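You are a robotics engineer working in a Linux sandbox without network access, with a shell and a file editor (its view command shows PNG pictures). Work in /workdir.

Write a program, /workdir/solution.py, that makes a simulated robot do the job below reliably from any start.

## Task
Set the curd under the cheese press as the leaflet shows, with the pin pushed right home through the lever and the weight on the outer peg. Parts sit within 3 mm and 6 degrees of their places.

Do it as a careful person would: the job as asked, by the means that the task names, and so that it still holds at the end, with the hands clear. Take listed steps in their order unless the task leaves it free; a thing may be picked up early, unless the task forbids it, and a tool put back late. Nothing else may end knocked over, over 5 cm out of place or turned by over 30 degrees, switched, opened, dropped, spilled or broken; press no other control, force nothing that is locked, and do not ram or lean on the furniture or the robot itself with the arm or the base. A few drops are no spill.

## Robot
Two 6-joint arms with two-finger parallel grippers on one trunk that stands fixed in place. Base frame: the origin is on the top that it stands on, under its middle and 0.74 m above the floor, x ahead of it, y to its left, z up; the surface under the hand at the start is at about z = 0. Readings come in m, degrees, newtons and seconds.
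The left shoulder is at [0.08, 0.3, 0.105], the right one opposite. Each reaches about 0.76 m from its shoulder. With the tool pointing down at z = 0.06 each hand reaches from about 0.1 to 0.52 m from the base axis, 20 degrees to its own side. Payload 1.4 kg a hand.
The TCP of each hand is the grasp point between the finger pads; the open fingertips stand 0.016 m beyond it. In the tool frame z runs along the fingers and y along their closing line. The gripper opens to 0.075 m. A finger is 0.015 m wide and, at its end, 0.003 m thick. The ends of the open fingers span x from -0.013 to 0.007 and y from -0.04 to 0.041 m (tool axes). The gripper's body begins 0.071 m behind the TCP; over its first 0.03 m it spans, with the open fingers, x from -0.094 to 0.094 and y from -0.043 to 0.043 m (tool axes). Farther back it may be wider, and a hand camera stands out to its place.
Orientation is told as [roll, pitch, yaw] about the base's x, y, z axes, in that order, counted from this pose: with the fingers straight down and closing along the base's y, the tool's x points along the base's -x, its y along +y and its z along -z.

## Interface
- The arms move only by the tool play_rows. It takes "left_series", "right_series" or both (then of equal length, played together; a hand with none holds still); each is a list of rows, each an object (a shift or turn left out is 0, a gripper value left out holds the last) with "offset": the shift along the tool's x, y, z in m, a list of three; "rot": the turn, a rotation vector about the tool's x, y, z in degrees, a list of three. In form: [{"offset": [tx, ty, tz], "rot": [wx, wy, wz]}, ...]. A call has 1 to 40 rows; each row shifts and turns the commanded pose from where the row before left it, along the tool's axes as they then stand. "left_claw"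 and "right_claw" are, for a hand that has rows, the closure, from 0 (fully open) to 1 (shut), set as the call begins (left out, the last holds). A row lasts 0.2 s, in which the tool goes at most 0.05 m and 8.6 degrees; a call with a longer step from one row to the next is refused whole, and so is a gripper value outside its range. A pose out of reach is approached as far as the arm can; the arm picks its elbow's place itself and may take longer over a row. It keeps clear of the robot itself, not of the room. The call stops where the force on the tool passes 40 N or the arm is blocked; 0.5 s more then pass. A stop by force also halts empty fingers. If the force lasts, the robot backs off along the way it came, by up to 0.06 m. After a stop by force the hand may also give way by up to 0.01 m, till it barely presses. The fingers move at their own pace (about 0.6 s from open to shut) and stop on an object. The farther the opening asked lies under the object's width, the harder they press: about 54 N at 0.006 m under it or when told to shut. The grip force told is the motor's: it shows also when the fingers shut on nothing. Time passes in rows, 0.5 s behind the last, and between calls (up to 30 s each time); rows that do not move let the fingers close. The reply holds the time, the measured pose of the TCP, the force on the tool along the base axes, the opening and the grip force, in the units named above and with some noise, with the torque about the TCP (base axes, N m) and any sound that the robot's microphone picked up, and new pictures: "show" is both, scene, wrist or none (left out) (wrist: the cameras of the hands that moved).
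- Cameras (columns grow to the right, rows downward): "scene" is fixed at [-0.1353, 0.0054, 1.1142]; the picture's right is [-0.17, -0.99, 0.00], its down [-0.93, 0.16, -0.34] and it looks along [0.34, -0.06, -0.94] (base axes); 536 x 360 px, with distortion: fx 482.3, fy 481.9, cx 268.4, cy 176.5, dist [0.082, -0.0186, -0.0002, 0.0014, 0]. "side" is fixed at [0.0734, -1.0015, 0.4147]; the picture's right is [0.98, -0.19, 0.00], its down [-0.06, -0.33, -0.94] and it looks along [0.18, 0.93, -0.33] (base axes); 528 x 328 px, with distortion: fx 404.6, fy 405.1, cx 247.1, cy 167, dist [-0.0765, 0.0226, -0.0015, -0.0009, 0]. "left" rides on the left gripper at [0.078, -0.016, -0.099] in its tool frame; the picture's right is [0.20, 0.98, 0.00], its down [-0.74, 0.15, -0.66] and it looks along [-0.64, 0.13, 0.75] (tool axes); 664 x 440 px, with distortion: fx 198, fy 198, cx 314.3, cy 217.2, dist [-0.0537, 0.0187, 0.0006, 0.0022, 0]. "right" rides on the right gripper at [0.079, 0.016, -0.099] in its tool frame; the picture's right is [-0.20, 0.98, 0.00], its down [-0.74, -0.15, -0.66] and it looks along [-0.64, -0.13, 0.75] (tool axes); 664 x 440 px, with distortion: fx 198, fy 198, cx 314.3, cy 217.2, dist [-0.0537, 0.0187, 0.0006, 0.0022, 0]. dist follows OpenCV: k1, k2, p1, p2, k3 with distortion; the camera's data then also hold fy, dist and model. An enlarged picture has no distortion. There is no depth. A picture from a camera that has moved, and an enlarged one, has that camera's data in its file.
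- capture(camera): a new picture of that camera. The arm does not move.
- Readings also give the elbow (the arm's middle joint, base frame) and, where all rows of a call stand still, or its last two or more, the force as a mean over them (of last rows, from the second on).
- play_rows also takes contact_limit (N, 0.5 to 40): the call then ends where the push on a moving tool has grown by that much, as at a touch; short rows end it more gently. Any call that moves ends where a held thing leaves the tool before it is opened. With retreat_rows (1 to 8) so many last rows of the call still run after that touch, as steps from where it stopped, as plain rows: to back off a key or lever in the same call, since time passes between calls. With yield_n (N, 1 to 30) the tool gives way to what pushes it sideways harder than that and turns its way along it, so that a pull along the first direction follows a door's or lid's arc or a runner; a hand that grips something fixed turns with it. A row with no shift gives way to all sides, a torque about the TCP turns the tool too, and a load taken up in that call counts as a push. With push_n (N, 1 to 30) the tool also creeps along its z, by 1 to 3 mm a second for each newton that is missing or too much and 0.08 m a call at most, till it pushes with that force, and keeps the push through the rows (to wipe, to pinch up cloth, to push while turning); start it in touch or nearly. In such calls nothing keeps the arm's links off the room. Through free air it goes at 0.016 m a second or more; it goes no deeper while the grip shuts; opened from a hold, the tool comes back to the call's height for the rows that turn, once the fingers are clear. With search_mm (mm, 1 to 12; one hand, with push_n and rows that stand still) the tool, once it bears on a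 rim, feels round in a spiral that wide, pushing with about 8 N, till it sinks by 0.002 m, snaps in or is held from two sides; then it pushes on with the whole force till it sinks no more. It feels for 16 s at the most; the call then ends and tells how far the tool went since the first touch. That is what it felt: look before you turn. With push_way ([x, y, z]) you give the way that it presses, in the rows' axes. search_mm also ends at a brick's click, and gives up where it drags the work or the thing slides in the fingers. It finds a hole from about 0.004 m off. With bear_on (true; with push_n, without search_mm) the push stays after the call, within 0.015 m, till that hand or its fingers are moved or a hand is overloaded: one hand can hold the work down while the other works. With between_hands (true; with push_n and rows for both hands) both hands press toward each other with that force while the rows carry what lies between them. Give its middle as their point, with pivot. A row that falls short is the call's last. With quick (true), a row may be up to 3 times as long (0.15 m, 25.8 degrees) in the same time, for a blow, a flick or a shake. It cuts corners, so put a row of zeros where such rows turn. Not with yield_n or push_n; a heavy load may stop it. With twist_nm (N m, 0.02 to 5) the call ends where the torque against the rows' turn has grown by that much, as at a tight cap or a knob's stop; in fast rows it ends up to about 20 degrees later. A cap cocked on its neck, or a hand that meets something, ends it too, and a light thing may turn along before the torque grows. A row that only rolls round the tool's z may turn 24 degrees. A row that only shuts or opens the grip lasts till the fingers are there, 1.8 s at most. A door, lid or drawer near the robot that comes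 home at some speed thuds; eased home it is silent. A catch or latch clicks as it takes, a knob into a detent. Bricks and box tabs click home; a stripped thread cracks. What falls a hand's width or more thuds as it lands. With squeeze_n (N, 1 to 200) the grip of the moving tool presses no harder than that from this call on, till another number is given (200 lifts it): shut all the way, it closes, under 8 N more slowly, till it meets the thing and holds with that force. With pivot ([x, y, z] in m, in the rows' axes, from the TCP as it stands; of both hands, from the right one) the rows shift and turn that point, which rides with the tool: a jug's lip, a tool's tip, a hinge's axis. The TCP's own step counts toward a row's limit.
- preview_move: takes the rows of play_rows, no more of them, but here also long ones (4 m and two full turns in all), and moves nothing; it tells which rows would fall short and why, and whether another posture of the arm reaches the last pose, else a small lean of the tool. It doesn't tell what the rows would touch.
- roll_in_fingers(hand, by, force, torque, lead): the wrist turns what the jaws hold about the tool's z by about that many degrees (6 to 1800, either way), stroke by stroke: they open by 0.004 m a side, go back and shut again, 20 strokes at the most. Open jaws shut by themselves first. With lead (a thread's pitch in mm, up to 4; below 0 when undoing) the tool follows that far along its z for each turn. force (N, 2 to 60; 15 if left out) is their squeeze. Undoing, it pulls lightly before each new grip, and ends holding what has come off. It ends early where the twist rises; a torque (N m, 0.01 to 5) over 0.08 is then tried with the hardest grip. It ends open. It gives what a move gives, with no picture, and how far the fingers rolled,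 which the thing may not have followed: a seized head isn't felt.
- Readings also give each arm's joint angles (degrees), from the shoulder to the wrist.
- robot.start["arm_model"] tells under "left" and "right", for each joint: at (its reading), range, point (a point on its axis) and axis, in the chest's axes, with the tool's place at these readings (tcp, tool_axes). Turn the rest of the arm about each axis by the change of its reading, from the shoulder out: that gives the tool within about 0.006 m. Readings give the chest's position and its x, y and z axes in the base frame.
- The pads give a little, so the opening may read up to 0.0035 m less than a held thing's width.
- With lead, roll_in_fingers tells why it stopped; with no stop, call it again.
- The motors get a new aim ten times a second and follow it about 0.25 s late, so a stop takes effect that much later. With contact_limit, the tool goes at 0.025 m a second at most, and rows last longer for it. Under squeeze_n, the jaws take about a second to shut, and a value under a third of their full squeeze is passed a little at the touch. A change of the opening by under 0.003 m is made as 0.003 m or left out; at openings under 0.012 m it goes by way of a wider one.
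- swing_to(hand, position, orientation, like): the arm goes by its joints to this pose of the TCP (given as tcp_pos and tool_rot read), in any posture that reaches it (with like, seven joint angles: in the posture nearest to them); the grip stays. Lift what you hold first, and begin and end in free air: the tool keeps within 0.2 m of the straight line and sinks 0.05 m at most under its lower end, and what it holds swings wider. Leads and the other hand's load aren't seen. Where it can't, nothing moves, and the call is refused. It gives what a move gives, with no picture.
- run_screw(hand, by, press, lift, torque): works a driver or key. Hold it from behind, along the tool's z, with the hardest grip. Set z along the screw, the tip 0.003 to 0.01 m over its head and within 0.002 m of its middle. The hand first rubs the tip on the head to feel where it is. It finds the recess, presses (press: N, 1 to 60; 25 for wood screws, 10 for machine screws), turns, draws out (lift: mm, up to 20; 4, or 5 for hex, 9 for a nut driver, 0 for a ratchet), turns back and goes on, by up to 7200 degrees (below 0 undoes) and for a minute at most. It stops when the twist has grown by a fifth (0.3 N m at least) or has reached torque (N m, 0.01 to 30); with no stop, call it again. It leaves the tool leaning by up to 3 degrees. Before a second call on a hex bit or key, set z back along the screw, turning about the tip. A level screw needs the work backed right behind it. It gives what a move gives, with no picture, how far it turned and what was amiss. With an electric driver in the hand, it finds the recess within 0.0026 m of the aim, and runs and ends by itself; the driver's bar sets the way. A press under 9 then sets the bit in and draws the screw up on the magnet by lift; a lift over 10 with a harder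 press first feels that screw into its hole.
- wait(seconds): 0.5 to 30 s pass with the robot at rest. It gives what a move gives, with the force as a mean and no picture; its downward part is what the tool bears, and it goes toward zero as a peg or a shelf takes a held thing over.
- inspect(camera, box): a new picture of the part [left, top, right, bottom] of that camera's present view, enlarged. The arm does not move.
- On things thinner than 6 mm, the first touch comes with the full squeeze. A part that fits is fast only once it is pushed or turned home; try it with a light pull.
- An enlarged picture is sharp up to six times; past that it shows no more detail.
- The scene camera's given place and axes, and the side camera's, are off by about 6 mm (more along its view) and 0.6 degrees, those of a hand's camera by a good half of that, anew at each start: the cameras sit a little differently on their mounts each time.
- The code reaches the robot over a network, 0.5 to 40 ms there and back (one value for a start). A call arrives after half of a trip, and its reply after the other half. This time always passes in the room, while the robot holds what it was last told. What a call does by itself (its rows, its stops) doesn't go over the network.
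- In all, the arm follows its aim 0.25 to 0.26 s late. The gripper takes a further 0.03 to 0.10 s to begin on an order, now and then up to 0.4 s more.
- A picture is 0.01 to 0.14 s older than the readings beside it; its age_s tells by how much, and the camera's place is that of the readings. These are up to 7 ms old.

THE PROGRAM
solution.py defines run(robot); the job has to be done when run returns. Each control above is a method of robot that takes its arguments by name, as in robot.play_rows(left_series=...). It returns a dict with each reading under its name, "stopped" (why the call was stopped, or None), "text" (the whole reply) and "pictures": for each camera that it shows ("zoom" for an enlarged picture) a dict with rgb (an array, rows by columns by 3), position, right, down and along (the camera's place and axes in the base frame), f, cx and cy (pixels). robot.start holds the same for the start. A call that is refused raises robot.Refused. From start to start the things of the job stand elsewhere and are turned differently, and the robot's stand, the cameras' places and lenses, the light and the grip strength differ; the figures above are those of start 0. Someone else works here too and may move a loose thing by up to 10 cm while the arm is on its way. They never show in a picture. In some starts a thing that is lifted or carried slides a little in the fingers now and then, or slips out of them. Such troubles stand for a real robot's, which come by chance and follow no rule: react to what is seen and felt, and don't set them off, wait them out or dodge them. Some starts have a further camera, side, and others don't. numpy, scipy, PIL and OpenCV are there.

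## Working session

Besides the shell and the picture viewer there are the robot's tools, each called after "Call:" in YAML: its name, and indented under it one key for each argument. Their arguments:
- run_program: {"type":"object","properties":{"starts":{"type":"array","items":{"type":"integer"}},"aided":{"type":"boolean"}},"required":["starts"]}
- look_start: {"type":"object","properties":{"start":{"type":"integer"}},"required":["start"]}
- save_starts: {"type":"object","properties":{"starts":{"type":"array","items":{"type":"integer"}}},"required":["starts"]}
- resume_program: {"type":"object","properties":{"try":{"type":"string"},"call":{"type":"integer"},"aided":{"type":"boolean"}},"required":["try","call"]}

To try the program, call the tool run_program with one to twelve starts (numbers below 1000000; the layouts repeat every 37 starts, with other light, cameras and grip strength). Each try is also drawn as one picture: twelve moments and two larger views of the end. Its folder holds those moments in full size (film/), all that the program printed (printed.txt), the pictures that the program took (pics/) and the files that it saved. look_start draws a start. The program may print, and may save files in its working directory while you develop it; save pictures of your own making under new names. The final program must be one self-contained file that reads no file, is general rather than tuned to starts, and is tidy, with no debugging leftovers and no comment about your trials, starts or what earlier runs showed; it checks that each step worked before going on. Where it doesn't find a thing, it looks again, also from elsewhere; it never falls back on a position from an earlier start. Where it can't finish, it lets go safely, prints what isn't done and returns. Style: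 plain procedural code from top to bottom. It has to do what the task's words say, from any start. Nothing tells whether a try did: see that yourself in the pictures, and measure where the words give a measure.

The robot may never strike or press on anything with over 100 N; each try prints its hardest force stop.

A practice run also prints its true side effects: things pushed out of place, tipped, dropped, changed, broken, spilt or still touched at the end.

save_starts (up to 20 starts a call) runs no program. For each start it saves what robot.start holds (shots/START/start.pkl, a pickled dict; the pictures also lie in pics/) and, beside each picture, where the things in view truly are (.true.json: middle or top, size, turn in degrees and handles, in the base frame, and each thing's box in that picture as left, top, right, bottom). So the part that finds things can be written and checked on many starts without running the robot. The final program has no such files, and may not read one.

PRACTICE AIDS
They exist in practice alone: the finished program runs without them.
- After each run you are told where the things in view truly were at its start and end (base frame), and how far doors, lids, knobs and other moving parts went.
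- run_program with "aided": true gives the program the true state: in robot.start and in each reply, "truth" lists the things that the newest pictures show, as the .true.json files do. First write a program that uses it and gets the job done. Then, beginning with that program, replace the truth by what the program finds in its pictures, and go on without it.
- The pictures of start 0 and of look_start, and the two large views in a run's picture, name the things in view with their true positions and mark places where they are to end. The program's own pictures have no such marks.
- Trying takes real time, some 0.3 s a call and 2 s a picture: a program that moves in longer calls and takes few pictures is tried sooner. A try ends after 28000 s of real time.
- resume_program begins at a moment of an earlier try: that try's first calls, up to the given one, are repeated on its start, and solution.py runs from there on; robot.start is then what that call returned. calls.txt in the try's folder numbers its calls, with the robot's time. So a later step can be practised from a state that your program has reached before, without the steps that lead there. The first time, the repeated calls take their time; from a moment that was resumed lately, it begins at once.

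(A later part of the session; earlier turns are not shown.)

```bash
cd /workdir; cat src/j_steps.py
```

```text
# ---------------------------------------------------------------- the steps

MOST_ATTEMPTS = 14


def approach(cell, arm, name, spot):
    """Bring the open hand close over a part, looking at it on the way. Gives the tool pose for taking it."""
    set_fingers(cell, arm, min(arm["gap"], opening(PARTS[name]["holds"][1][0])))
    if name == "lever" or (name in MARKS and on_side(cell["things"][name])):
        for posture in viewpoints(cell, arm, name, cell["things"][name]):
            travel(cell, arm, posture)
            if look_again(cell, arm, name):
                break
    for looks in range(8):
        there = looks > 0 and look_again(cell, arm, name)
        route, arm["width"] = plan_take(cell, arm, name, spot, looks)
        close = route[0] @ shift(-0.035 * Z)
        if there and miss(tool_pose(arm), close) < 10 * MM:
            set_fingers(cell, arm, opening(arm["width"]))
            settle(cell, arm, close, 0.8 * MM)
            return route[0]
        if there and miss(tool_pose(arm), route[-1]) < 20 * MM:
            set_fingers(cell, arm, opening(arm["width"]))
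            settle(cell, arm, close, 2 * MM)
        else:
            travel(cell, arm, posture_for(arm, route[-1]))
            set_fingers(cell, arm, opening(arm["width"]))
    raise Trouble(f"the {name} is never where it is expected")


def roll_upright(cell, arm):
    """Roll the held lever upright while the table bears it. Gives the tool's pose for that."""
    frame = tool_pose(arm) @ arm["grip"]
    for share in np.linspace(0, 1, 7) if on_side(frame) else []:
        glide(cell, arm, shift(1.5 * MM * Z) @ stood_up(frame, share) @ inverse(arm["grip"]), contact_limit=20)
        say("roll", np.round(gap_between(tool_pose(arm) @ arm["grip"], stood_up(frame, share)) * UNITS, 1), arm["force"])  #dbg
    return stood_up(frame) @ inverse(arm["grip"])


def take(cell, arm, name, spot):
    make_way(cell, arm)
    checkpoint(cell, name)  #dbg
    tool = approach(cell, arm, name, spot)
    if feel_to(cell, arm, tool, 14, 0.005) < 4 * MM:
        set_fingers(cell, arm, 0, PARTS[name]["squeeze"])
    say("closed", name, arm["gap"], np.round(gap_between(tool_pose(arm), tool) * UNITS, 1))  #dbg
    if not holding(arm):
        set_fingers(cell, arm, opening(arm["width"]))
        withdraw(cell, arm)
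        raise Trouble(f"the fingers did not close on the {name} as they should")
    # The pads draw the part into their plane; within that plane it stays where it lay.
    off_plan = twist(untwist(inverse(tool_pose(arm) @ PADS) @ tool @ PADS) * (1, 0, 1, 0, 1, 0))
    arm.update(held=name, grip=PADS @ off_plan @ inverse(tool @ PADS) @ cell["things"].pop(name), load=PARTS[name]["mass"])
    cell["doubted"], cell["empty"][name] = None, []
    if by_peg(name, arm["width"]):
        tool = roll_upright(cell, arm)
    expect_free(cell, glide(cell, arm, shift(0.04 * Z) @ tool, 0.008))
    check_grip(cell, arm)


def check_grip(cell, arm):
    if not measure_grip(cell, arm):
        raise Trouble(f"the {arm['held']} is not in the fingers as it should be")


def least_turn(name, frame, grip, tool):
    """The tool pose that gives a part this pose, but for its spin, with the least turn from the given one."""
    tools = frame @ turn(2, np.arange(0, 0.1 if name == "lever" else 360, 0.25) * DEG) @ grip
    return tools[(tools[:, :3, :3] * tool[:3, :3]).sum((1, 2)).argmax()]


def has_shifted(arm, grip):
    return miss(inverse(arm["grip"]), inverse(grip)) > 12 * MM


def let_go(cell, arm):
    cell["things"][arm["held"]] = tool_pose(arm) @ arm["grip"]
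    set_fingers(cell, arm, opening(arm["width"]))
    arm.update(held=None, load=0)
    withdraw(cell, arm)


def carry_to_spot(cell, arm, wanted):
    """Bring the held part over the wanted spot if that can be, else over the best other one.

    Gives that spot, and the angle by which the table will have to swing the part in the fingers.
    """
    name, frame, hanging = arm["held"], tool_pose(arm) @ arm["grip"], DOWN @ arm["grip"]
    options = [] if wanted is None else [(3, wanted)]
    for bonus, lies in ((0, steady_lies(name)), (-3, side_lies(name, hanging)), (-10, lying(name, hanging, spins=ANY_WAY))):
        options += [(bonus, spot) for spot in free_spots(cell, name, lies, frame[:3, 3])[:40]] if lies else []
    swings = span(30, 15) * DEG
    rated = [on_table_ratings(cell, arm, name, spot, *held_grips(arm, swings)) for _, spot in options]
    ratings, routes = [np.concatenate(column) for column in zip(*rated)]
    bonuses = np.concatenate([bonus - 2 * np.linalg.norm(spot[:3, 3] - frame[:3, 3]) - 12 * abs(swings) for bonus, spot in options])
    best = best_agreed(cell, arm, ratings + bonuses[:, None], routes)
    if best is None:
        raise Trouble(f"there is no place to put the {name} down")
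    travel(cell, arm, posture_for(arm, above_table(arm, arm["aim"], 0.035)))
    return options[best[0] // len(swings)][1], swings[best[0] % len(swings)]


def above_table(arm, tool, height):
    return shift((height - carry(tool @ arm["grip"], BODIES[arm["held"]]["skin"])[:, 2].min()) * Z) @ tool


def set_down(cell, arm, spot):
    for _ in range(3):
        grip = arm["grip"]
        spot, swing = carry_to_spot(cell, arm, spot)
        measure_grip(cell, arm)
        if not has_shifted(arm, grip):
            break
    tool = least_turn(arm["held"], spot, inverse(arm["grip"]) @ swung(swing), arm["aim"])
    settle(cell, arm, above_table(arm, tool, 0.012), 1.5 * MM)
    feel_to(cell, arm, shift(-0.5 * MM * Z) @ tool, 8)
    arm["grip"] = swung(-swing) @ arm["grip"]
    let_go(cell, arm)
    cell["relays"] += 1


def carry_to_seat(cell, arm, name):
    """Bring the held part before its seat, making sure on the way that it has not shifted in the fingers. Gives the way in."""
    for _ in range(4):
        ratings, routes = seat_ratings(cell, arm, name, *held_grips(arm))
        grip, best = arm["grip"], best_agreed(cell, arm, ratings, routes)
        if best is None:
            break
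        travel(cell, arm, posture_for(arm, routes[best][-2]))
        check_grip(cell, arm)
        if not has_shifted(arm, grip):
            hover = backed_out(name, seat_of(cell, name), PARTS[name]["entry"] + HOVER)[best[1]]
            expect_free(cell, glide(cell, arm, least_turn(name, hover, inverse(arm["grip"]), arm["aim"])))
            return best[1]
    raise Trouble(f"the {name} cannot be put in as it is held")


def slide_in(cell, arm, name, seat, way, aside):
    """Line the held part up with its seat and slide it in, watching it in the fingers. Tells if it got there; if not, it is drawn back."""
    entry, out, grip = PARTS[name]["entry"], way_out(name, seat), inverse(arm["grip"])
    sight = seat[:3, 3] + entry * out - (tool_pose(arm) @ camera_mount(arm))[:3, 3]
    seat = shift(aside * (seat[:3, 1] if name == "lever" else unit(sight - out * (sight @ out)))) @ seat
    # The lever comes down clear of the fork's back wall, and goes up to that wall at the bottom.
    clear = shift(4 * MM * seat[:3, 0] * (name == "lever")) @ seat
    stops = [(clear, entry - 11 * MM)] * (name in ("lever", "pin")) + [(seat, held_back(name, grip[None])[0])]

    def tool_at(frame, stretch):
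        return least_turn(name, backed_out(name, frame, stretch)[way], grip, arm["aim"])

    settle(cell, arm, tool_at(clear, entry + 4 * MM), 0.5 * MM)
    inside = False
    try:
        if name == "lever":  # should its nose bear on a cheek of the fork, a sweep to both sides lets it drop in
            for sweep in (0, 4, -4, 0):
                glide(cell, arm, tool_at(clear @ shift(sweep * MM * Y), entry - 5 * MM), 0.003)
        for frame, stretch in stops:
            if name == "lever" and frame is seat:
                feel_to(cell, arm, tool_at(clear, 3 * MM), 12)
                glide(cell, arm, tool_at(seat, 3 * MM), 0.002, contact_limit=12)
            feel_to(cell, arm, tool_at(frame, stretch), 20 if name == "pin" else 12)
            measure_grip(cell, arm)
            height, beside, tilt = seat_error(name, backed_out(name, seat, stretch)[way], tool_pose(arm) @ arm["grip"])
            say("inside", name, np.round([height * 1000, beside * 1000, tilt / DEG], 1))  #dbg
            inside = height < (9 * MM if name in ("curd", "pin") and frame is seat else 4.5 * MM) and beside < 8 * MM and tilt < 8 * DEG
            if not inside:
                break
    finally:
        if not inside:
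            glide(cell, arm, tool_at(clear, entry + HOVER), 0.008)
    return inside


def load_lever(cell, arm, seat):
    """With the weight on its peg, swing the lever into line with the press, and go down with it until it bears the weight."""
    for share in (-0.4, -0.3, 0, 0.5, 1):
        glide(cell, arm, least_turn("weight", seat @ twist(share * SAG), inverse(arm["grip"]), arm["aim"]), 0.002, contact_limit=12)
        say("load", np.round(untwist(inverse(seat) @ tool_pose(arm) @ arm["grip"]) * UNITS, 1), arm["force"])  #dbg


def centre_up(cell, arm, offset):
    """Use the play in the stack's joints to bring the held part over the middle of the press."""
    axis = (offset @ cell["things"]["press"])[:3, 3]
    if arm["held"] == "follower":  # it draws the curd along, which has more play
        axis = axis + 0.55 * (axis - middle_of("curd", offset @ cell["things"]["curd"]))
    for _ in range(3):
        aside = (axis - middle_of(arm["held"], tool_pose(arm) @ arm["grip"])) * (1, 1, 0)
        say("centre", np.round(aside * 1000, 1), arm["force"])  #dbg
        if np.linalg.norm(aside) < 0.7 * MM:
            break
        glide(cell, arm, shift(unit(aside) * min(np.linalg.norm(aside), 2 * MM)) @ tool_pose(arm), 0.001, contact_limit=8)
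    say("centred", np.round((axis - middle_of(arm["held"], tool_pose(arm) @ arm["grip"])) * 1000, 1)[:2], arm["force"])  #dbg


def put_in(cell, arm, name):
    """Carry the held part to its seat, line it up by sight, slide it in and let go."""
    way, grip = carry_to_seat(cell, arm, name), arm["grip"]
    for aside in (0, 0, 2.5, -2.5, 0, 5, -5):
        offset, doubt = press_offset(cell, arm)
        seat = sight_host(cell, arm, PARTS[name]["host"], offset, doubt) @ PARTS[name]["seat"]
        check_grip(cell, arm)
        if has_shifted(arm, grip):
            way, grip = carry_to_seat(cell, arm, name), arm["grip"]
        elif slide_in(cell, arm, name, seat, way, aside * MM):
            if name == "weight":
                load_lever(cell, arm, offset @ seat_of(cell, name))
            elif name not in ("lever", "pin"):
                centre_up(cell, arm, offset)
            return let_go(cell, arm)
    cell["upset"] = True
    raise Trouble(f"the {name} does not go in")


def push_pin(cell, arm, force):
    """Push the pin's head up to the post with the shut fingertips."""
    seat = seat_of(cell, "pin")
    out, tools = way_out("pin", seat), seat @ SPINS["pin"] @ PUSHES[:, None]
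    back = seat_error("pin", seat, cell["things"]["pin"])[0] + 0.02
    routes = np.stack([shift(out * step) @ tools for step in (-0.005, back / 2, back)], 2)
    ratings = rate_routes(cell, arm, "pin", routes, tools[..., 2, 2] < 0.3, np.zeros(len(tools))) - 3 * miss(tools, tool_pose(arm))
    set_fingers(cell, arm, 0)
    best = best_agreed(cell, arm, ratings, routes)
    if best is None:
        raise Trouble("the pin's head is out of reach")
    travel(cell, arm, posture_for(arm, routes[best][-1]))
    tool = press_offset(cell, arm)[0] @ tools[best]
    settle(cell, arm, shift(out * (back - 0.008)) @ tool, MM)
    glide(cell, arm, shift(-0.018 * out) @ tool, 0.002, contact_limit=force)
    say("push", np.round(gap_between(tool_pose(arm), tool) * UNITS, 1), arm["force"])  #dbg
    glide(cell, arm, shift(out * 0.03) @ tool, 0.008)
    cell["things"]["pin"] = seat


def is_seated(cell, arm, name):
    """Look whether a part sits in its place."""
    sight_placed(cell, arm, name)
    if name not in cell["things"]:
        return False
    height, beside, tilt = seat_error(name, seat_of(cell, name), cell["things"][name])
    say("seated", name, np.round([height * 1000, beside * 1000, tilt / DEG], 1))  #dbg
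    highest = height + tilt * (0 if name in ("curd", "pin") else min(BODIES[name]["size"], 0.05))
    return height > -8 * MM and highest < (1.4 if name == "pin" else 3.5) * MM and beside < 4 * MM and tilt < 8 * DEG


def review(cell, arm):
    """Look at the topmost fitted part, from a second side if need be; while it is amiss, take it off the list."""
    while cell["fitted"]:
        name = cell["fitted"][-1]
        seat = seat_of(cell, name)
        for posture in viewpoints(cell, arm, name, seat):
            travel(cell, arm, posture)
            if is_seated(cell, arm, name):
                if name == "lever":  # the fork and the rod hold it more closely than one view can tell
                    cell["things"][name] = seat
                return
        cell["doubted"] = cell["fitted"].pop()
        cell["lost at"] = seat[:3, 3] * (1, 1, 0)


def pin_in_hole(cell):
    height, beside, tilt = seat_error("pin", seat_of(cell, "pin"), cell["things"]["pin"])
    return height < 0.04 and beside < 6 * MM and tilt < 12 * DEG


def clear_for_lever(cell):
    """Move the pin or the weight aside if the fitted lever would be in the way of taking it. Tells if one was moved."""
    later = dict(cell, things=dict(cell["things"], lever=seat_of(cell, "lever")),
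                 walls=cell["walls"] + placed(BODIES["lever"]["solids"], cell["things"]["lever"]))
    for name in ("pin", "weight"):
        if name in cell["things"] and cell["relays"] < 3:
            arm, spot = choose_move(cell, name, later)
            if spot is not None:
                take(cell, arm, name, spot)
                set_down(cell, arm, spot)
                return True
    return False


def next_part(cell):
    return next((name for name in PARTS if name not in cell["fitted"]), None)


def next_step(cell):
    """Bring the next part to its seat, or a part to where it can be better taken from."""
    name = next_part(cell)
    say("=====", name)  #dbg
    if name not in cell["things"]:
        survey(cell)
    if name not in cell["things"]:
        look_around(cell, name)
    if name == "lever" and clear_for_lever(cell):
        return
    if name == "pin" and pin_in_hole(cell):
        arm = min(ready_arms(cell), key=parked)
        push_pin(cell, arm, 35)
    else:
        arm, spot = choose_move(cell, name, cell)
        if arm is None:
            cell["lost at"] = cell["things"].pop(name)[:3, 3] * (1, 1, 0)
            look_around(cell, name)
            raise Trouble(f"the {name} cannot be taken as it lies")
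        take(cell, arm, name, spot)
        if spot is not None:
            return set_down(cell, arm, spot)
        put_in(cell, arm, name)
        if name == "pin":
            push_pin(cell, arm, 20)
    cell["fitted"].append(name)
    cell["upset"] = True
    review(cell, arm)
    cell["upset"] = False
    if name not in cell["fitted"]:
        raise Trouble(f"the {name} does not sit right")
    cell["relays"] = 0


def recover(cell):
    """After a trouble: empty the hands, and check the press if it may have been disturbed or a lost part may be in its seat."""
    for arm in cell["arms"].values():
        name = arm["held"]
        if name:
            set_fingers(cell, arm, 0, PARTS[name]["squeeze"])
        if name and holding(arm):
            set_down(cell, arm, None)
        elif name:
            arm.update(held=None, load=0)
            cell.update({"upset": True, "lost at": tool_pose(arm)[:3, 3] * (1, 1, 0)})
            if name == next_part(cell) and miss(tool_pose(arm) @ arm["grip"] @ SPINS[name], seat_of(cell, name)).min() < 0.15:
                cell["doubted"] = name
    if cell["doubted"] and cell["doubted"] == next_part(cell) and cell["doubted"] not in cell["things"]:
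        cell["fitted"].append(cell["doubted"])
        cell["upset"] = True
    if cell["upset"] and ready_arms(cell):
        arm = min(ready_arms(cell), key=parked)
        make_way(cell, arm)
        review(cell, arm)
    cell["upset"] = False


def set_up(robot):
    arms = {hand: dict(hand=hand, errors=USUAL_ERRORS, calibrated=False, sightings=[], tones=[], held=None, load=0, aim=None, shunned=[])
            for hand in HANDS}
    cell = {"robot": robot, "arms": arms, "scene": camera_pose(robot.start["pictures"]["scene"]), "dice": np.random.default_rng(0),
            "things": {}, "walls": [], "fitted": [], "empty": {}, "lost at": 0.3 * X, "doubted": None, "relays": 0, "upset": False}
    note_readings(cell, robot.start)
    for arm in arms.values():
        play_joints(cell, arm, [lift_toward_ready(arm["q"], 1), READY])
    return cell


def get_bearings(cell):
    """Find the things and calibrate the arms, as far as that is not yet done."""
    if "press" not in cell["things"]:
        survey(cell)
    for arm in reversed(cell["arms"].values()):
        if not arm["sightings"]:
            make_way(cell, arm)
            calibrate(cell, arm)


def note_trouble(cell, trouble):
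    """Tell of a trouble, and make the poses that led to it less attractive."""
    say("TROUBLE", trouble, "" if isinstance(trouble, Trouble) else __import__("traceback").format_exc())  #dbg
    print("Trouble:", trouble)
    for arm in cell["arms"].values():
        if arm["aim"] is not None:
            arm["shunned"].append((arm["aim"], 25 * MM, 0.7))
        arm["aim"] = None


def finish(cell):
    """Let go of whatever is still held, as low as it goes, and take the hands clear."""
    for arm in cell["arms"].values():
        try:
            if arm["held"]:
                feel_to(cell, arm, shift(-tool_pose(arm)[2, 3] * Z) @ tool_pose(arm), 14)
                let_go(cell, arm)
            park(cell, arm)
        except (Trouble, ValueError, cell["robot"].Refused) as trouble:
            note_trouble(cell, trouble)


def run(robot):
    cell = set_up(robot) if not RESUME else resume(robot)
    cell["robot"] = Counted(robot) if not RESUME else cell["robot"]  #dbg
    attempts = [0] * (len(PARTS) + 1)
    while attempts[len(cell["fitted"])] < MOST_ATTEMPTS + 3:
        attempts[len(cell["fitted"])] += 1
        try:
            recover(cell)
            if next_part(cell) is None or max(attempts) > MOST_ATTEMPTS:
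                break
            get_bearings(cell)
            next_step(cell)
        except (Trouble, ValueError, robot.Refused) as trouble:
            note_trouble(cell, trouble)
    finish(cell)
    say("END", cell["fitted"])  #dbg
    missing = [name for name in PARTS if name not in cell["fitted"]]
    print("Not done: " + ", ".join(missing) if missing else "The curd is under the press.")
```

```bash
cd /workdir; cat src/h_hand.py
```

```text
# ---------------------------------------------------------------- the hands' cameras

CLEAR_RAY = unit(np.array([0, -0.4, 1]))


def ready_arms(cell):
    return [arm for arm in cell["arms"].values() if arm["calibrated"]]


def hand_view(cell, arm, points):
    """A picture from a hand's camera, enlarged so that it just shows the points."""
    lens, at = cell["robot"].start["pictures"][arm["hand"]], tool_pose(arm) @ camera_mount(arm)
    local = carry(inverse(at), points)
    flat = (local[:, :2] / np.maximum(local[:, 2:], 0.02)).clip(-1.8, 1.8)
    matrix = np.array([[lens["f"], 0, lens["cx"]], [0, lens["f"], lens["cy"]], [0, 0, 1]])
    size = np.array(lens["rgb"].shape[1::-1])
    pixel = cv2.projectPoints(np.pad(flat, ((0, 0), (0, 1)), constant_values=1), 0 * X, 0 * X, matrix, np.array(lens["dist"]))[0]
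    pixel = pixel[:, 0].clip(0, size)
    half = size / 2 * np.clip(((np.ptp(pixel, axis=0) + 16) / size).max(), 1 / 6, 1)
    middle = ((pixel.min(0) + pixel.max(0)) / 2).clip(half, size - half)
    box = np.r_[middle - half, middle + half].round().astype(int).tolist()
    picture = cell["robot"].inspect(camera=arm["hand"], box=box)["pictures"]["zoom"]
    hiders = TRUNK + list(COLUMNS.values()) + placed(gripper_solids(max(arm["gap"], 0)), tool_pose(arm))
    view = make_view(picture, at, hiders)
    if not arm["calibrated"]:
        arm["tones"].append(table_colour(view, thing_solids(cell)))
    return toned(view, np.median(arm["tones"], axis=0))


def surroundings(name, frame, margin):
    """Points that take in a thing with a margin round it."""
    return (carry(frame, BODIES[name]["skin"])[:, None] + margin * np.vstack([np.eye(3), -np.eye(3)])).reshape(-1, 3)


def visible_others(cell, arm, name):
    held = placed(BODIES[arm["held"]]["solids"], tool_pose(arm) @ arm["grip"]) if arm["held"] not in (None, name) else []
    return thing_solids(cell, [name]) + held


def camera_spread(view, frame, along, about):
    """Covariance of a thing's apparent pose, from that of the camera."""
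    return spread_at(frame, view["at"], spread(along, about))


def sight_press(cell, arm, view, roughly):
    """Where the press appears to be in a hand's view, what the view tells of that, and the share of its edges found."""
    shape, press, others = BODIES["press"], cell["things"]["press"], visible_others(cell, arm, "press")
    if not roughly:
        prior = press, camera_spread(view, press, 1.2 * MM, 0.3 * DEG)
        return fit_pose(shape, press, view, others, prior, (4, 2.5, 1.5, 1, 1))
    turns = np.pad(grid(span(8, 0.7), span(8, 0.7), span(7.5, 1.5)) * DEG, ((0, 0), (3, 0)))
    frames = view["at"] @ twist(turns) @ inverse(view["at"]) @ press
    frame = frames[scan(view, shape, press, frames, [], 3 * MM).argmax()]
    prior = frame, camera_spread(view, frame, 15 * MM, 3 * DEG)
    return fit_pose(shape, frame, view, [], prior, (10, 7, 5, 3, 2, 1.5, 1, 1))


def fit_errors(arm, press):
    """The arm's errors that best explain all its sightings of the press."""
    q, seen, weights = [np.array(column) for column in zip(*arm["sightings"])]

    def misfits(scaled):
        trial = dict(arm, errors=USUAL_ERRORS + scaled * ERROR_SPREAD, load=0)
        gaps = gap_between(press, true_frames(trial, q)[-1] @ camera_mount(trial) @ seen)
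        return np.r_[(weights @ gaps[..., None]).ravel(), scaled]

    best = least_squares(misfits, (arm["errors"] - USUAL_ERRORS) / ERROR_SPREAD, loss="soft_l1", f_scale=2, max_nfev=15)
    arm["errors"] = USUAL_ERRORS + best.x * ERROR_SPREAD
    say("  misfit", np.round(np.linalg.norm(best.fun[:-24].reshape(-1, 6), axis=1), 1))  #dbg


def lookouts(cell, arm, point, near, far):
    """Free postures in which the hand's camera has the point in clear view; where these are few, also poorer ones."""
    toward = np.arctan2(*(point - SHOULDER[arm["hand"]])[1::-1])
    q = cell["dice"].uniform([-55, -25, 35, 105, -45, -85], [55, 70, 145, 180, 45, 85], (30000, 6)) * DEG + (toward, 0, 0, 0, 0, 0)
    q[:, 3] -= q[:, 1] + q[:, 2]
    q = q[joint_room(arm, q) > 8 * DEG]
    cameras = true_frames(arm, q)[-1] @ camera_mount(arm)
    local = carry(inverse(cameras), [point])[:, 0]
    distance = np.linalg.norm(local, axis=1)
    aimed, steep = unit(local) @ CLEAR_RAY, (cameras[:, 2, 3] - point[2]) / distance
    for slack in (0, 0.04, 0.08, 0.12):
        options = q[(aimed > 0.95 - slack) & (distance > near) & (distance < far + slack) & (steep > 0.5 - 2 * slack)][:300]
        options = options[clearance(arm, options, obstacles(cell, arm)) > (0.03 if arm["calibrated"] else 0.055)]
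        if len(options) > 5:
            break
    return options


def viewpoints(cell, arm, name, frame):
    """Two postures, unlike each other, from which the hand's camera sees a part well."""
    middle, near = middle_of(name, frame), 0.12 + 0.6 * BODIES[name]["size"]
    options = lookouts(cell, arm, middle, near, near + 0.12)[:60]
    eyes = (true_frames(arm, options)[-1] @ camera_mount(arm))[:, :3, 3]
    shown = np.array([in_sight(eye, carry(frame, BODIES[name]["skin"]), thing_solids(cell, [name])).mean() for eye in eyes])
    end_on = (unit(eyes - middle) @ frame[:3, :3]) ** 2
    aspect = end_on[:, 2] * (1 - end_on[:, 2]) if name == "weight" else 1 - end_on @ ((0.9, 0, 0.4) if name == "lever" else (0, 0, 0.7))
    worth = shown * aspect / (1 + 0.5 * joint_distance(options, arm["q"]))
    for _ in range(min(2, len(options))):
        best = worth.argmax()
        yield options[best]
        worth *= np.where(np.linalg.norm(eyes - eyes[best], axis=1) < 0.08, 0.3, 1)


def calibrate(cell, arm):
    """Look at the press from postures as unlike each other as can be, and fit the arm's errors to what is seen."""
    press = cell["things"]["press"]
    middle = press[:3, 3] + 0.05 * Z
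    options = lookouts(cell, arm, middle, 0.2, max(0.36, 0.75 * np.linalg.norm(middle - SHOULDER[arm["hand"]])))
    visited = [np.r_[np.median(options[:, 0]), READY[1:]]]
    for _ in range(14):
        unlike = np.linalg.norm((options[:, None] - visited) * (1.3, 1, 1, 1.3, 1.3, 0.8), axis=2).min(1)
        goal = options[unlike.argmin() if len(visited) == 1 else unlike.argmax()]
        visited.append(goal)
        travel(cell, arm, goal)
        view = hand_view(cell, arm, surroundings("press", press, 0.04 if len(arm["sightings"]) < 3 else 0.015))
        frame, told, share = sight_press(cell, arm, view, True)
        say("calibrate", arm["hand"], np.degrees(arm["q"]).round(), np.round(gap_between(press, frame) * UNITS, 1), round(share, 2))  #dbg
        snap("cal", view, {"press": frame}, q=arm["q"])  #dbg
        if share > 0.5:
            doubt = np.linalg.inv(told + np.eye(6)) + camera_spread(view, frame, 0.3 * MM, 0.08 * DEG)
            arm["sightings"].append((arm["q"], inverse(view["at"]) @ frame, np.linalg.inv(np.linalg.cholesky(doubt))))
            fit_errors(arm, press)
        if len(arm["sightings"]) == 9:
            break
    if len(arm["sightings"]) < 4:
        raise Trouble(f"the {arm['hand']} hand's camera does not make out the press")
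    arm["calibrated"] = True
    say("errors", np.round(arm["errors"] * np.r_[[1 / DEG] * 12, UNITS, UNITS], 2))  #dbg


def within_reach(places):
    return places[np.min([np.linalg.norm(places - SHOULDER[hand][:2], axis=1) for hand in HANDS], axis=0) < 0.66]


def search_near(cell, arm, name, point, radius):
    """Search the hand's view for a part round about a point. Gives the best find's merit and pose."""
    others = visible_others(cell, arm, name)
    view = hand_view(cell, arm, point + grid([-radius, 0, radius], [-radius, 0, radius], [0, 0.04]))
    places = within_reach(work_places(cell, PLACE_STEP))
    worth, frame = search_any_way(view, name, places[np.linalg.norm(places - point[:2], axis=1) < 1.15 * radius], others)
    say("search near", name, round(worth, 2))  #dbg
    snap("wide_" + name, view, {name: frame})  #dbg
    return worth, frame


# What tells the ends of a part apart, as circles round its axis and the way they face: the weight's label, the mould's holes.
MARKS = {"weight": ([(radius, 0, 45) for radius in (9, 11, 13, 15)], Z),
         "mould": ([(30.1, 0, height) for height in (11.2, 22.6, 34, 45.4, 56.8)], X)}


def marks_shown(view, name, frame, others):
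    """How much more than a plain surface the picture varies where a part's marks should show."""
    spins, eye = frame @ turn(2, np.arange(360) * DEG), view["at"][:3, 3]
    points, normals = carry(spins, np.array(MARKS[name][0]) * MM), spins[:, None, :3, :3] @ MARKS[name][1]
    pixel, facing = pixels(view, points), (unit(eye - points) * normals).sum(-1)
    fine, coarse = [uniform_filter1d(sample(view["tone"], pixel)[..., 0], size, axis=0, mode="wrap") for size in (3, 21)]
    free = in_sight(eye, (points + MM * normals).reshape(-1, 3), others + view["hiders"], -2 * MM).reshape(facing.shape)
    return (free * in_picture(view, pixel) * np.clip(5 * (facing - 0.35), 0, 1) * (abs(fine - coarse) - 0.024)).mean()


def check_ends(cell, arm, name, view):
    """Make sure that a part whose outline is the same at both ends is not taken for the wrong way round."""
    frame, middle, others = cell["things"][name], BODIES[name]["middle"], visible_others(cell, arm, name)
    other_way = frame @ shift(middle) @ DOWN @ shift(-middle)
    say("ends", name, round(marks_shown(view, name, frame, others), 4), round(marks_shown(view, name, other_way, others), 4))  #dbg
    if marks_shown(view, name, other_way, others) > marks_shown(view, name, frame, others) + 0.004:
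        cell["things"][name] = tidy_pose(name, other_way)
        raise Trouble(f"the {name} lies the other way round")


def look_again(cell, arm, name):
    """Update a loose part's pose with the hand's camera, looking round about if it has been moved. Tells if it was still there."""
    frame = cell["things"][name]
    middle = middle_of(name, frame)
    view = hand_view(cell, arm, surroundings(name, frame, 0.02))
    worth, found, _ = refit(view, name, frame, visible_others(cell, arm, name))
    say("look", name, round(worth, 2), np.round(gap_between(frame, found) * UNITS, 1), np.round(carry(found, [BODIES[name]["middle"]])[0] * 1000, 1))  #dbg
    snap("look_" + name, view, {name: found})  #dbg
    rival, elsewhere = search_near(cell, arm, name, middle * (1, 1, 0), 0.1 + BODIES[name]["size"]) if worth < SURE else (0, None)
    close_by = rival > FOUND and np.linalg.norm(middle_of(name, elsewhere) - middle) < 0.03
    if worth < FOUND and not close_by:
        cell["empty"].setdefault(name, []).append((frame @ BODIES[name]["solids"][0]["at"])[:3, 3])
        if rival < credible(cell, name):
            del cell["things"][name]
            cell["lost at"] = middle * (1, 1, 0)
            raise Trouble(f"the {name} is not where it was")
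    there = worth >= FOUND and (rival < worth + 0.05 or (rival < SURE and not close_by))
    cell["things"][name] = tidy_pose(name, found if there else elsewhere)
    if there and worth > SURE and name in MARKS:
        check_ends(cell, arm, name, view)
    return there


def look_around(cell, name):
    """Search for a part with the hands' cameras, beginning where the scene camera does not see the table."""
    places = np.pad(within_reach(work_places(cell, 0.02)), ((0, 0), (0, 1)), constant_values=0.015)
    hiders = robot_solids(cell) + thing_solids(cell)
    view = make_view(cell["robot"].start["pictures"]["scene"], cell["scene"], [])
    wanted = np.where(in_sight(cell["scene"][:3, 3], places, hiders) & in_picture(view, pixels(view, places)), 1.0, 5.0)
    wanted *= np.min([distance_to(solid, places) for solid in hiders], axis=0) > 0
    wanted *= 1 + 20 * np.exp(-(np.linalg.norm(places - cell["lost at"], axis=1) / 0.15) ** 2)
    near = np.linalg.norm(places[::3, None] - places, axis=2) < 0.15
    found = 0, None
    for _ in range(20):
        best = (near @ wanted).argmax()
        point = places[3 * best] * (1, 1, 0)
        arm = min(ready_arms(cell), key=lambda arm: abs(np.linalg.norm(point - SHOULDER[arm["hand"]]) - 0.33))
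        make_way(cell, arm)
        options = lookouts(cell, arm, point, 0.22, 0.38)
        wanted[near[best]] *= 0.3
        if len(options):
            travel(cell, arm, options[0])
            found = max(found, search_near(cell, arm, name, point, 0.17), key=lambda find: find[0])
            if found[0] > credible(cell, name):
                break
            wanted[near[best] & in_sight((tool_pose(arm) @ camera_mount(arm))[:3, 3], places, thing_solids(cell) + TRUNK)] *= 0.1
    if found[0] < FOUND:
        raise Trouble(f"the {name} is nowhere to be seen")
    cell["things"][name] = tidy_pose(name, found[1])


def fit_held(view, shape, start, pads, others, doubt):
    """Fit a held part, which can slide and swing about the pads. Gives how well it fits, and its pose."""
    frame, _, share = fit_pose(shape, start, view, others, (start, spread_at(start, pads, doubt)), (3, 2, 1.5, 1, 0.7, 0.5))
    colours, shown = colour_match(view, shape, frame, others)
    return share * min(1, 0.5 + colours) * min(1, 0.4 + 1.5 * shown), frame


def measure_grip(cell, arm):
    """Find how the held part sits in the fingers, where it may have slid or swung. Tells if it was made out."""
    name, tool = arm["held"], tool_pose(arm)
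    if not holding(arm):
        raise Trouble(f"the {name} is no longer held as it should be")
    if by_corners(name, arm["width"]) and arm["gap"] < 22.3 * MM:  # it has rolled flat between the pads
        arm.update(grip=arm["grip"] @ turn(0, -np.arctan(arm["grip"][1, 1] / arm["grip"][1, 2])), width=22 * MM)
    shape, guess, others = BODIES[name], tool @ arm["grip"], thing_solids(cell)
    if name == "curd":
        shape = squeezed_curd(arm["grip"][1, :3], (arm["gap"] + 0.8 * MM) / arm["width"])
    pads, loose = tool @ PADS, by_peg(name, arm["width"])
    about = np.array([3 if arm["width"] < 10 * MM else 1, 4, 3 if loose else 1])
    doubt = spread(np.array([3, 1.5, 3]) * MM, about * DEG, tool[:3, :3])
    view = hand_view(cell, arm, surroundings(name, guess, 0.01))
    if loose:
        guess = fit_pose(shape, guess, view, others, (guess, spread_at(guess, pads, doubt)), (12, 8, 6, 4))[0]
    worth, frame = fit_held(view, shape, guess, pads, others, doubt)
    snap("grip_" + name, view, dict(cell["things"], **{name: frame}), tool=tool, gap=arm["gap"], guess=guess, width=arm["width"], name=name)  #dbg
    first = worth  #dbg
    for slide, swings, lead in ((0.01, [0], 0.05), (0.03, span(80, 20), 0.15)):
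        if worth > 0.75:
            break
        if slide > 0.01:
            view = hand_view(cell, arm, surroundings(name, guess, slide))
            worth = fit_held(view, shape, frame, pads, others, doubt / 25)[0]
        slips = grid(span(slide, 0.002), [0], span(slide, 0.002), [0], span(11 * DEG, 1.5 * MM / shape["size"]), [0])
        rivals = []
        for swing in swings:
            seed = pads @ turn(1, swing * DEG) @ inverse(pads) @ guess
            frames = pads @ twist(slips) @ inverse(pads) @ seed
            scores = scan(view, shape, seed, frames, others, 1.2 * MM) - np.linalg.norm(slips * (3, 0, 3, 0, 0.2, 0), axis=1)
            rivals.append(fit_held(view, shape, frames[scores.argmax()], pads, others, doubt))
        rival = max(rivals, key=lambda fit: fit[0])
        if rival[0] > worth + lead:
            worth, frame = rival
        snap("gripw_" + name, view, dict(cell["things"], **{name: rival[1]}), tool=tool, gap=arm["gap"], guess=guess, width=arm["width"], name=name) if slide > 0.01 else 0  #dbg
    say("grip", name, round(first, 2), round(worth, 2), np.round(untwist(inverse(pads) @ frame @ inverse(guess) @ pads) * UNITS, 1), arm["gap"])  #dbg
    if worth > 0.35:
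        arm["grip"] = inverse(tool) @ frame
    return worth > 0.35


def press_offset(cell, arm):
    """How the press appears displaced to this arm as it now stands, and the covariance of that."""
    press = cell["things"]["press"]
    view = hand_view(cell, arm, surroundings("press", press, 0.005))
    seen, told, _ = sight_press(cell, arm, view, False)
    say("press", round(_, 2), np.round(gap_between(press, seen) * UNITS, 1))  #dbg
    snap("press", view, {"press": seen}, q=arm["q"])  #dbg
    doubt = np.linalg.inv(told + np.linalg.inv(camera_spread(view, press, 1.2 * MM, 0.3 * DEG)))
    return seen @ inverse(press), doubt + camera_spread(view, press, 0.2 * MM, 0.05 * DEG)


def view_on_press(cell, arm, name, offset):
    """A close view of a thing on the press, its expected pose in that view, and what may hide it."""
    frame = offset @ cell["things"][name]
    view = hand_view(cell, arm, surroundings(name, frame, 0.012))
    others = placed(thing_solids(cell, [name]), offset) + visible_others(dict(cell, things={}), arm, name)
    return view, frame, others


def sight_host(cell, arm, name, offset, doubt):
    """Where a thing that is to take the next part appears to this arm, given how the press appears to it."""
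    if name == "press":
        return offset @ cell["things"][name]
    view, frame, others = view_on_press(cell, arm, name, offset)
    along, about = ((0.6, 0.6, 0.5), (0.4, 0.25, 1.5)) if name == "lever" else ((0.7, 0.7, 0.3), 0.3)
    doubt = spread_at(frame, cell["things"]["press"], doubt) + spread(np.array(along) * MM, np.array(about) * DEG, frame[:3, :3])
    shape, reaches = BODIES[name], (3, 2, 1.5, 1, 0.7)
    found, _, share = fit_pose(shape, frame, view, others, (frame, doubt), (6, 5, 4) * (name == "lever") + reaches)
    if name == "lever":  # it may have swung in the fork
        frames = frame @ twist(np.pad(grid(span(2, 0.25), span(4, 0.25)) * DEG, ((0, 0), (4, 0))))
        start = frames[scan(view, shape, frame, frames, others, 1.5 * MM).argmax()]
        rival, _, rival_share = fit_pose(shape, start, view, others, (start, doubt), reaches)
        say("  swung", round(share, 2), round(rival_share, 2), np.round(gap_between(frame, rival) * UNITS, 1))  #dbg
        if rival_share > share + 0.1:
            found, share = rival, rival_share
    say("host", name, round(share, 2), np.round(gap_between(frame, found) * UNITS, 1))  #dbg
    snap("host_" + name, view, {name: found})  #dbg
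    if share < 0.3:
        cell["upset"] = True
        raise Trouble(f"the {name} is no longer in its place")
    # The play in the stack's joints is used to keep it over the middle of the press.
    inward = ((offset @ cell["things"]["press"])[:3, 3] - found[:3, 3]) * (1, 1, 0) * (name != "lever")
    return shift(unit(inward) * min(np.linalg.norm(inward), 0.7 * MM)) @ found


def fit_in_mould(view, seat, others):
    """Fit the curd within the little play that the mould leaves it. Gives its pose and the share of its edges found."""
    shape, frames = BODIES["curd"], shift(grid(span(2 * MM, MM), span(2 * MM, MM), [0])) @ seat
    starts = frames[np.argsort(-scan(view, shape, seat, frames, others, 0.5 * MM))[:3]]
    fits = [fit_pose(shape, start, view, others, (start, spread(MM, DEG)), (2, 1.5, 1, 0.7)) for start in starts]
    return max(fits, key=lambda fit: fit[2])[::2]


def sight_placed(cell, arm, name):
    """Update the pose of a part that should be in its seat, or forget it if it does not show there."""
    offset, _ = press_offset(cell, arm)
    cell["things"][name] = seat_of(cell, name)
    view, frame, others = view_on_press(cell, arm, name, offset)
    if name == "curd":
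        found, share = fit_in_mould(view, frame, others)
        shows = share > 0.5
    else:
        _, found, share = refit(view, name, frame, others)
        shows = share > 0.4 and colour_match(view, BODIES[name], found, others)[0] > 0.25
    say("placed", name, shows, np.round(share, 2), np.round(untwist(inverse(frame) @ found) * UNITS, 1))  #dbg
    snap("on_" + name, view, dict(cell["things"], **{name: found}), name=name, guess=frame)  #dbg
    cell["things"][name] = inverse(offset) @ found
    if not shows:
        del cell["things"][name]
```

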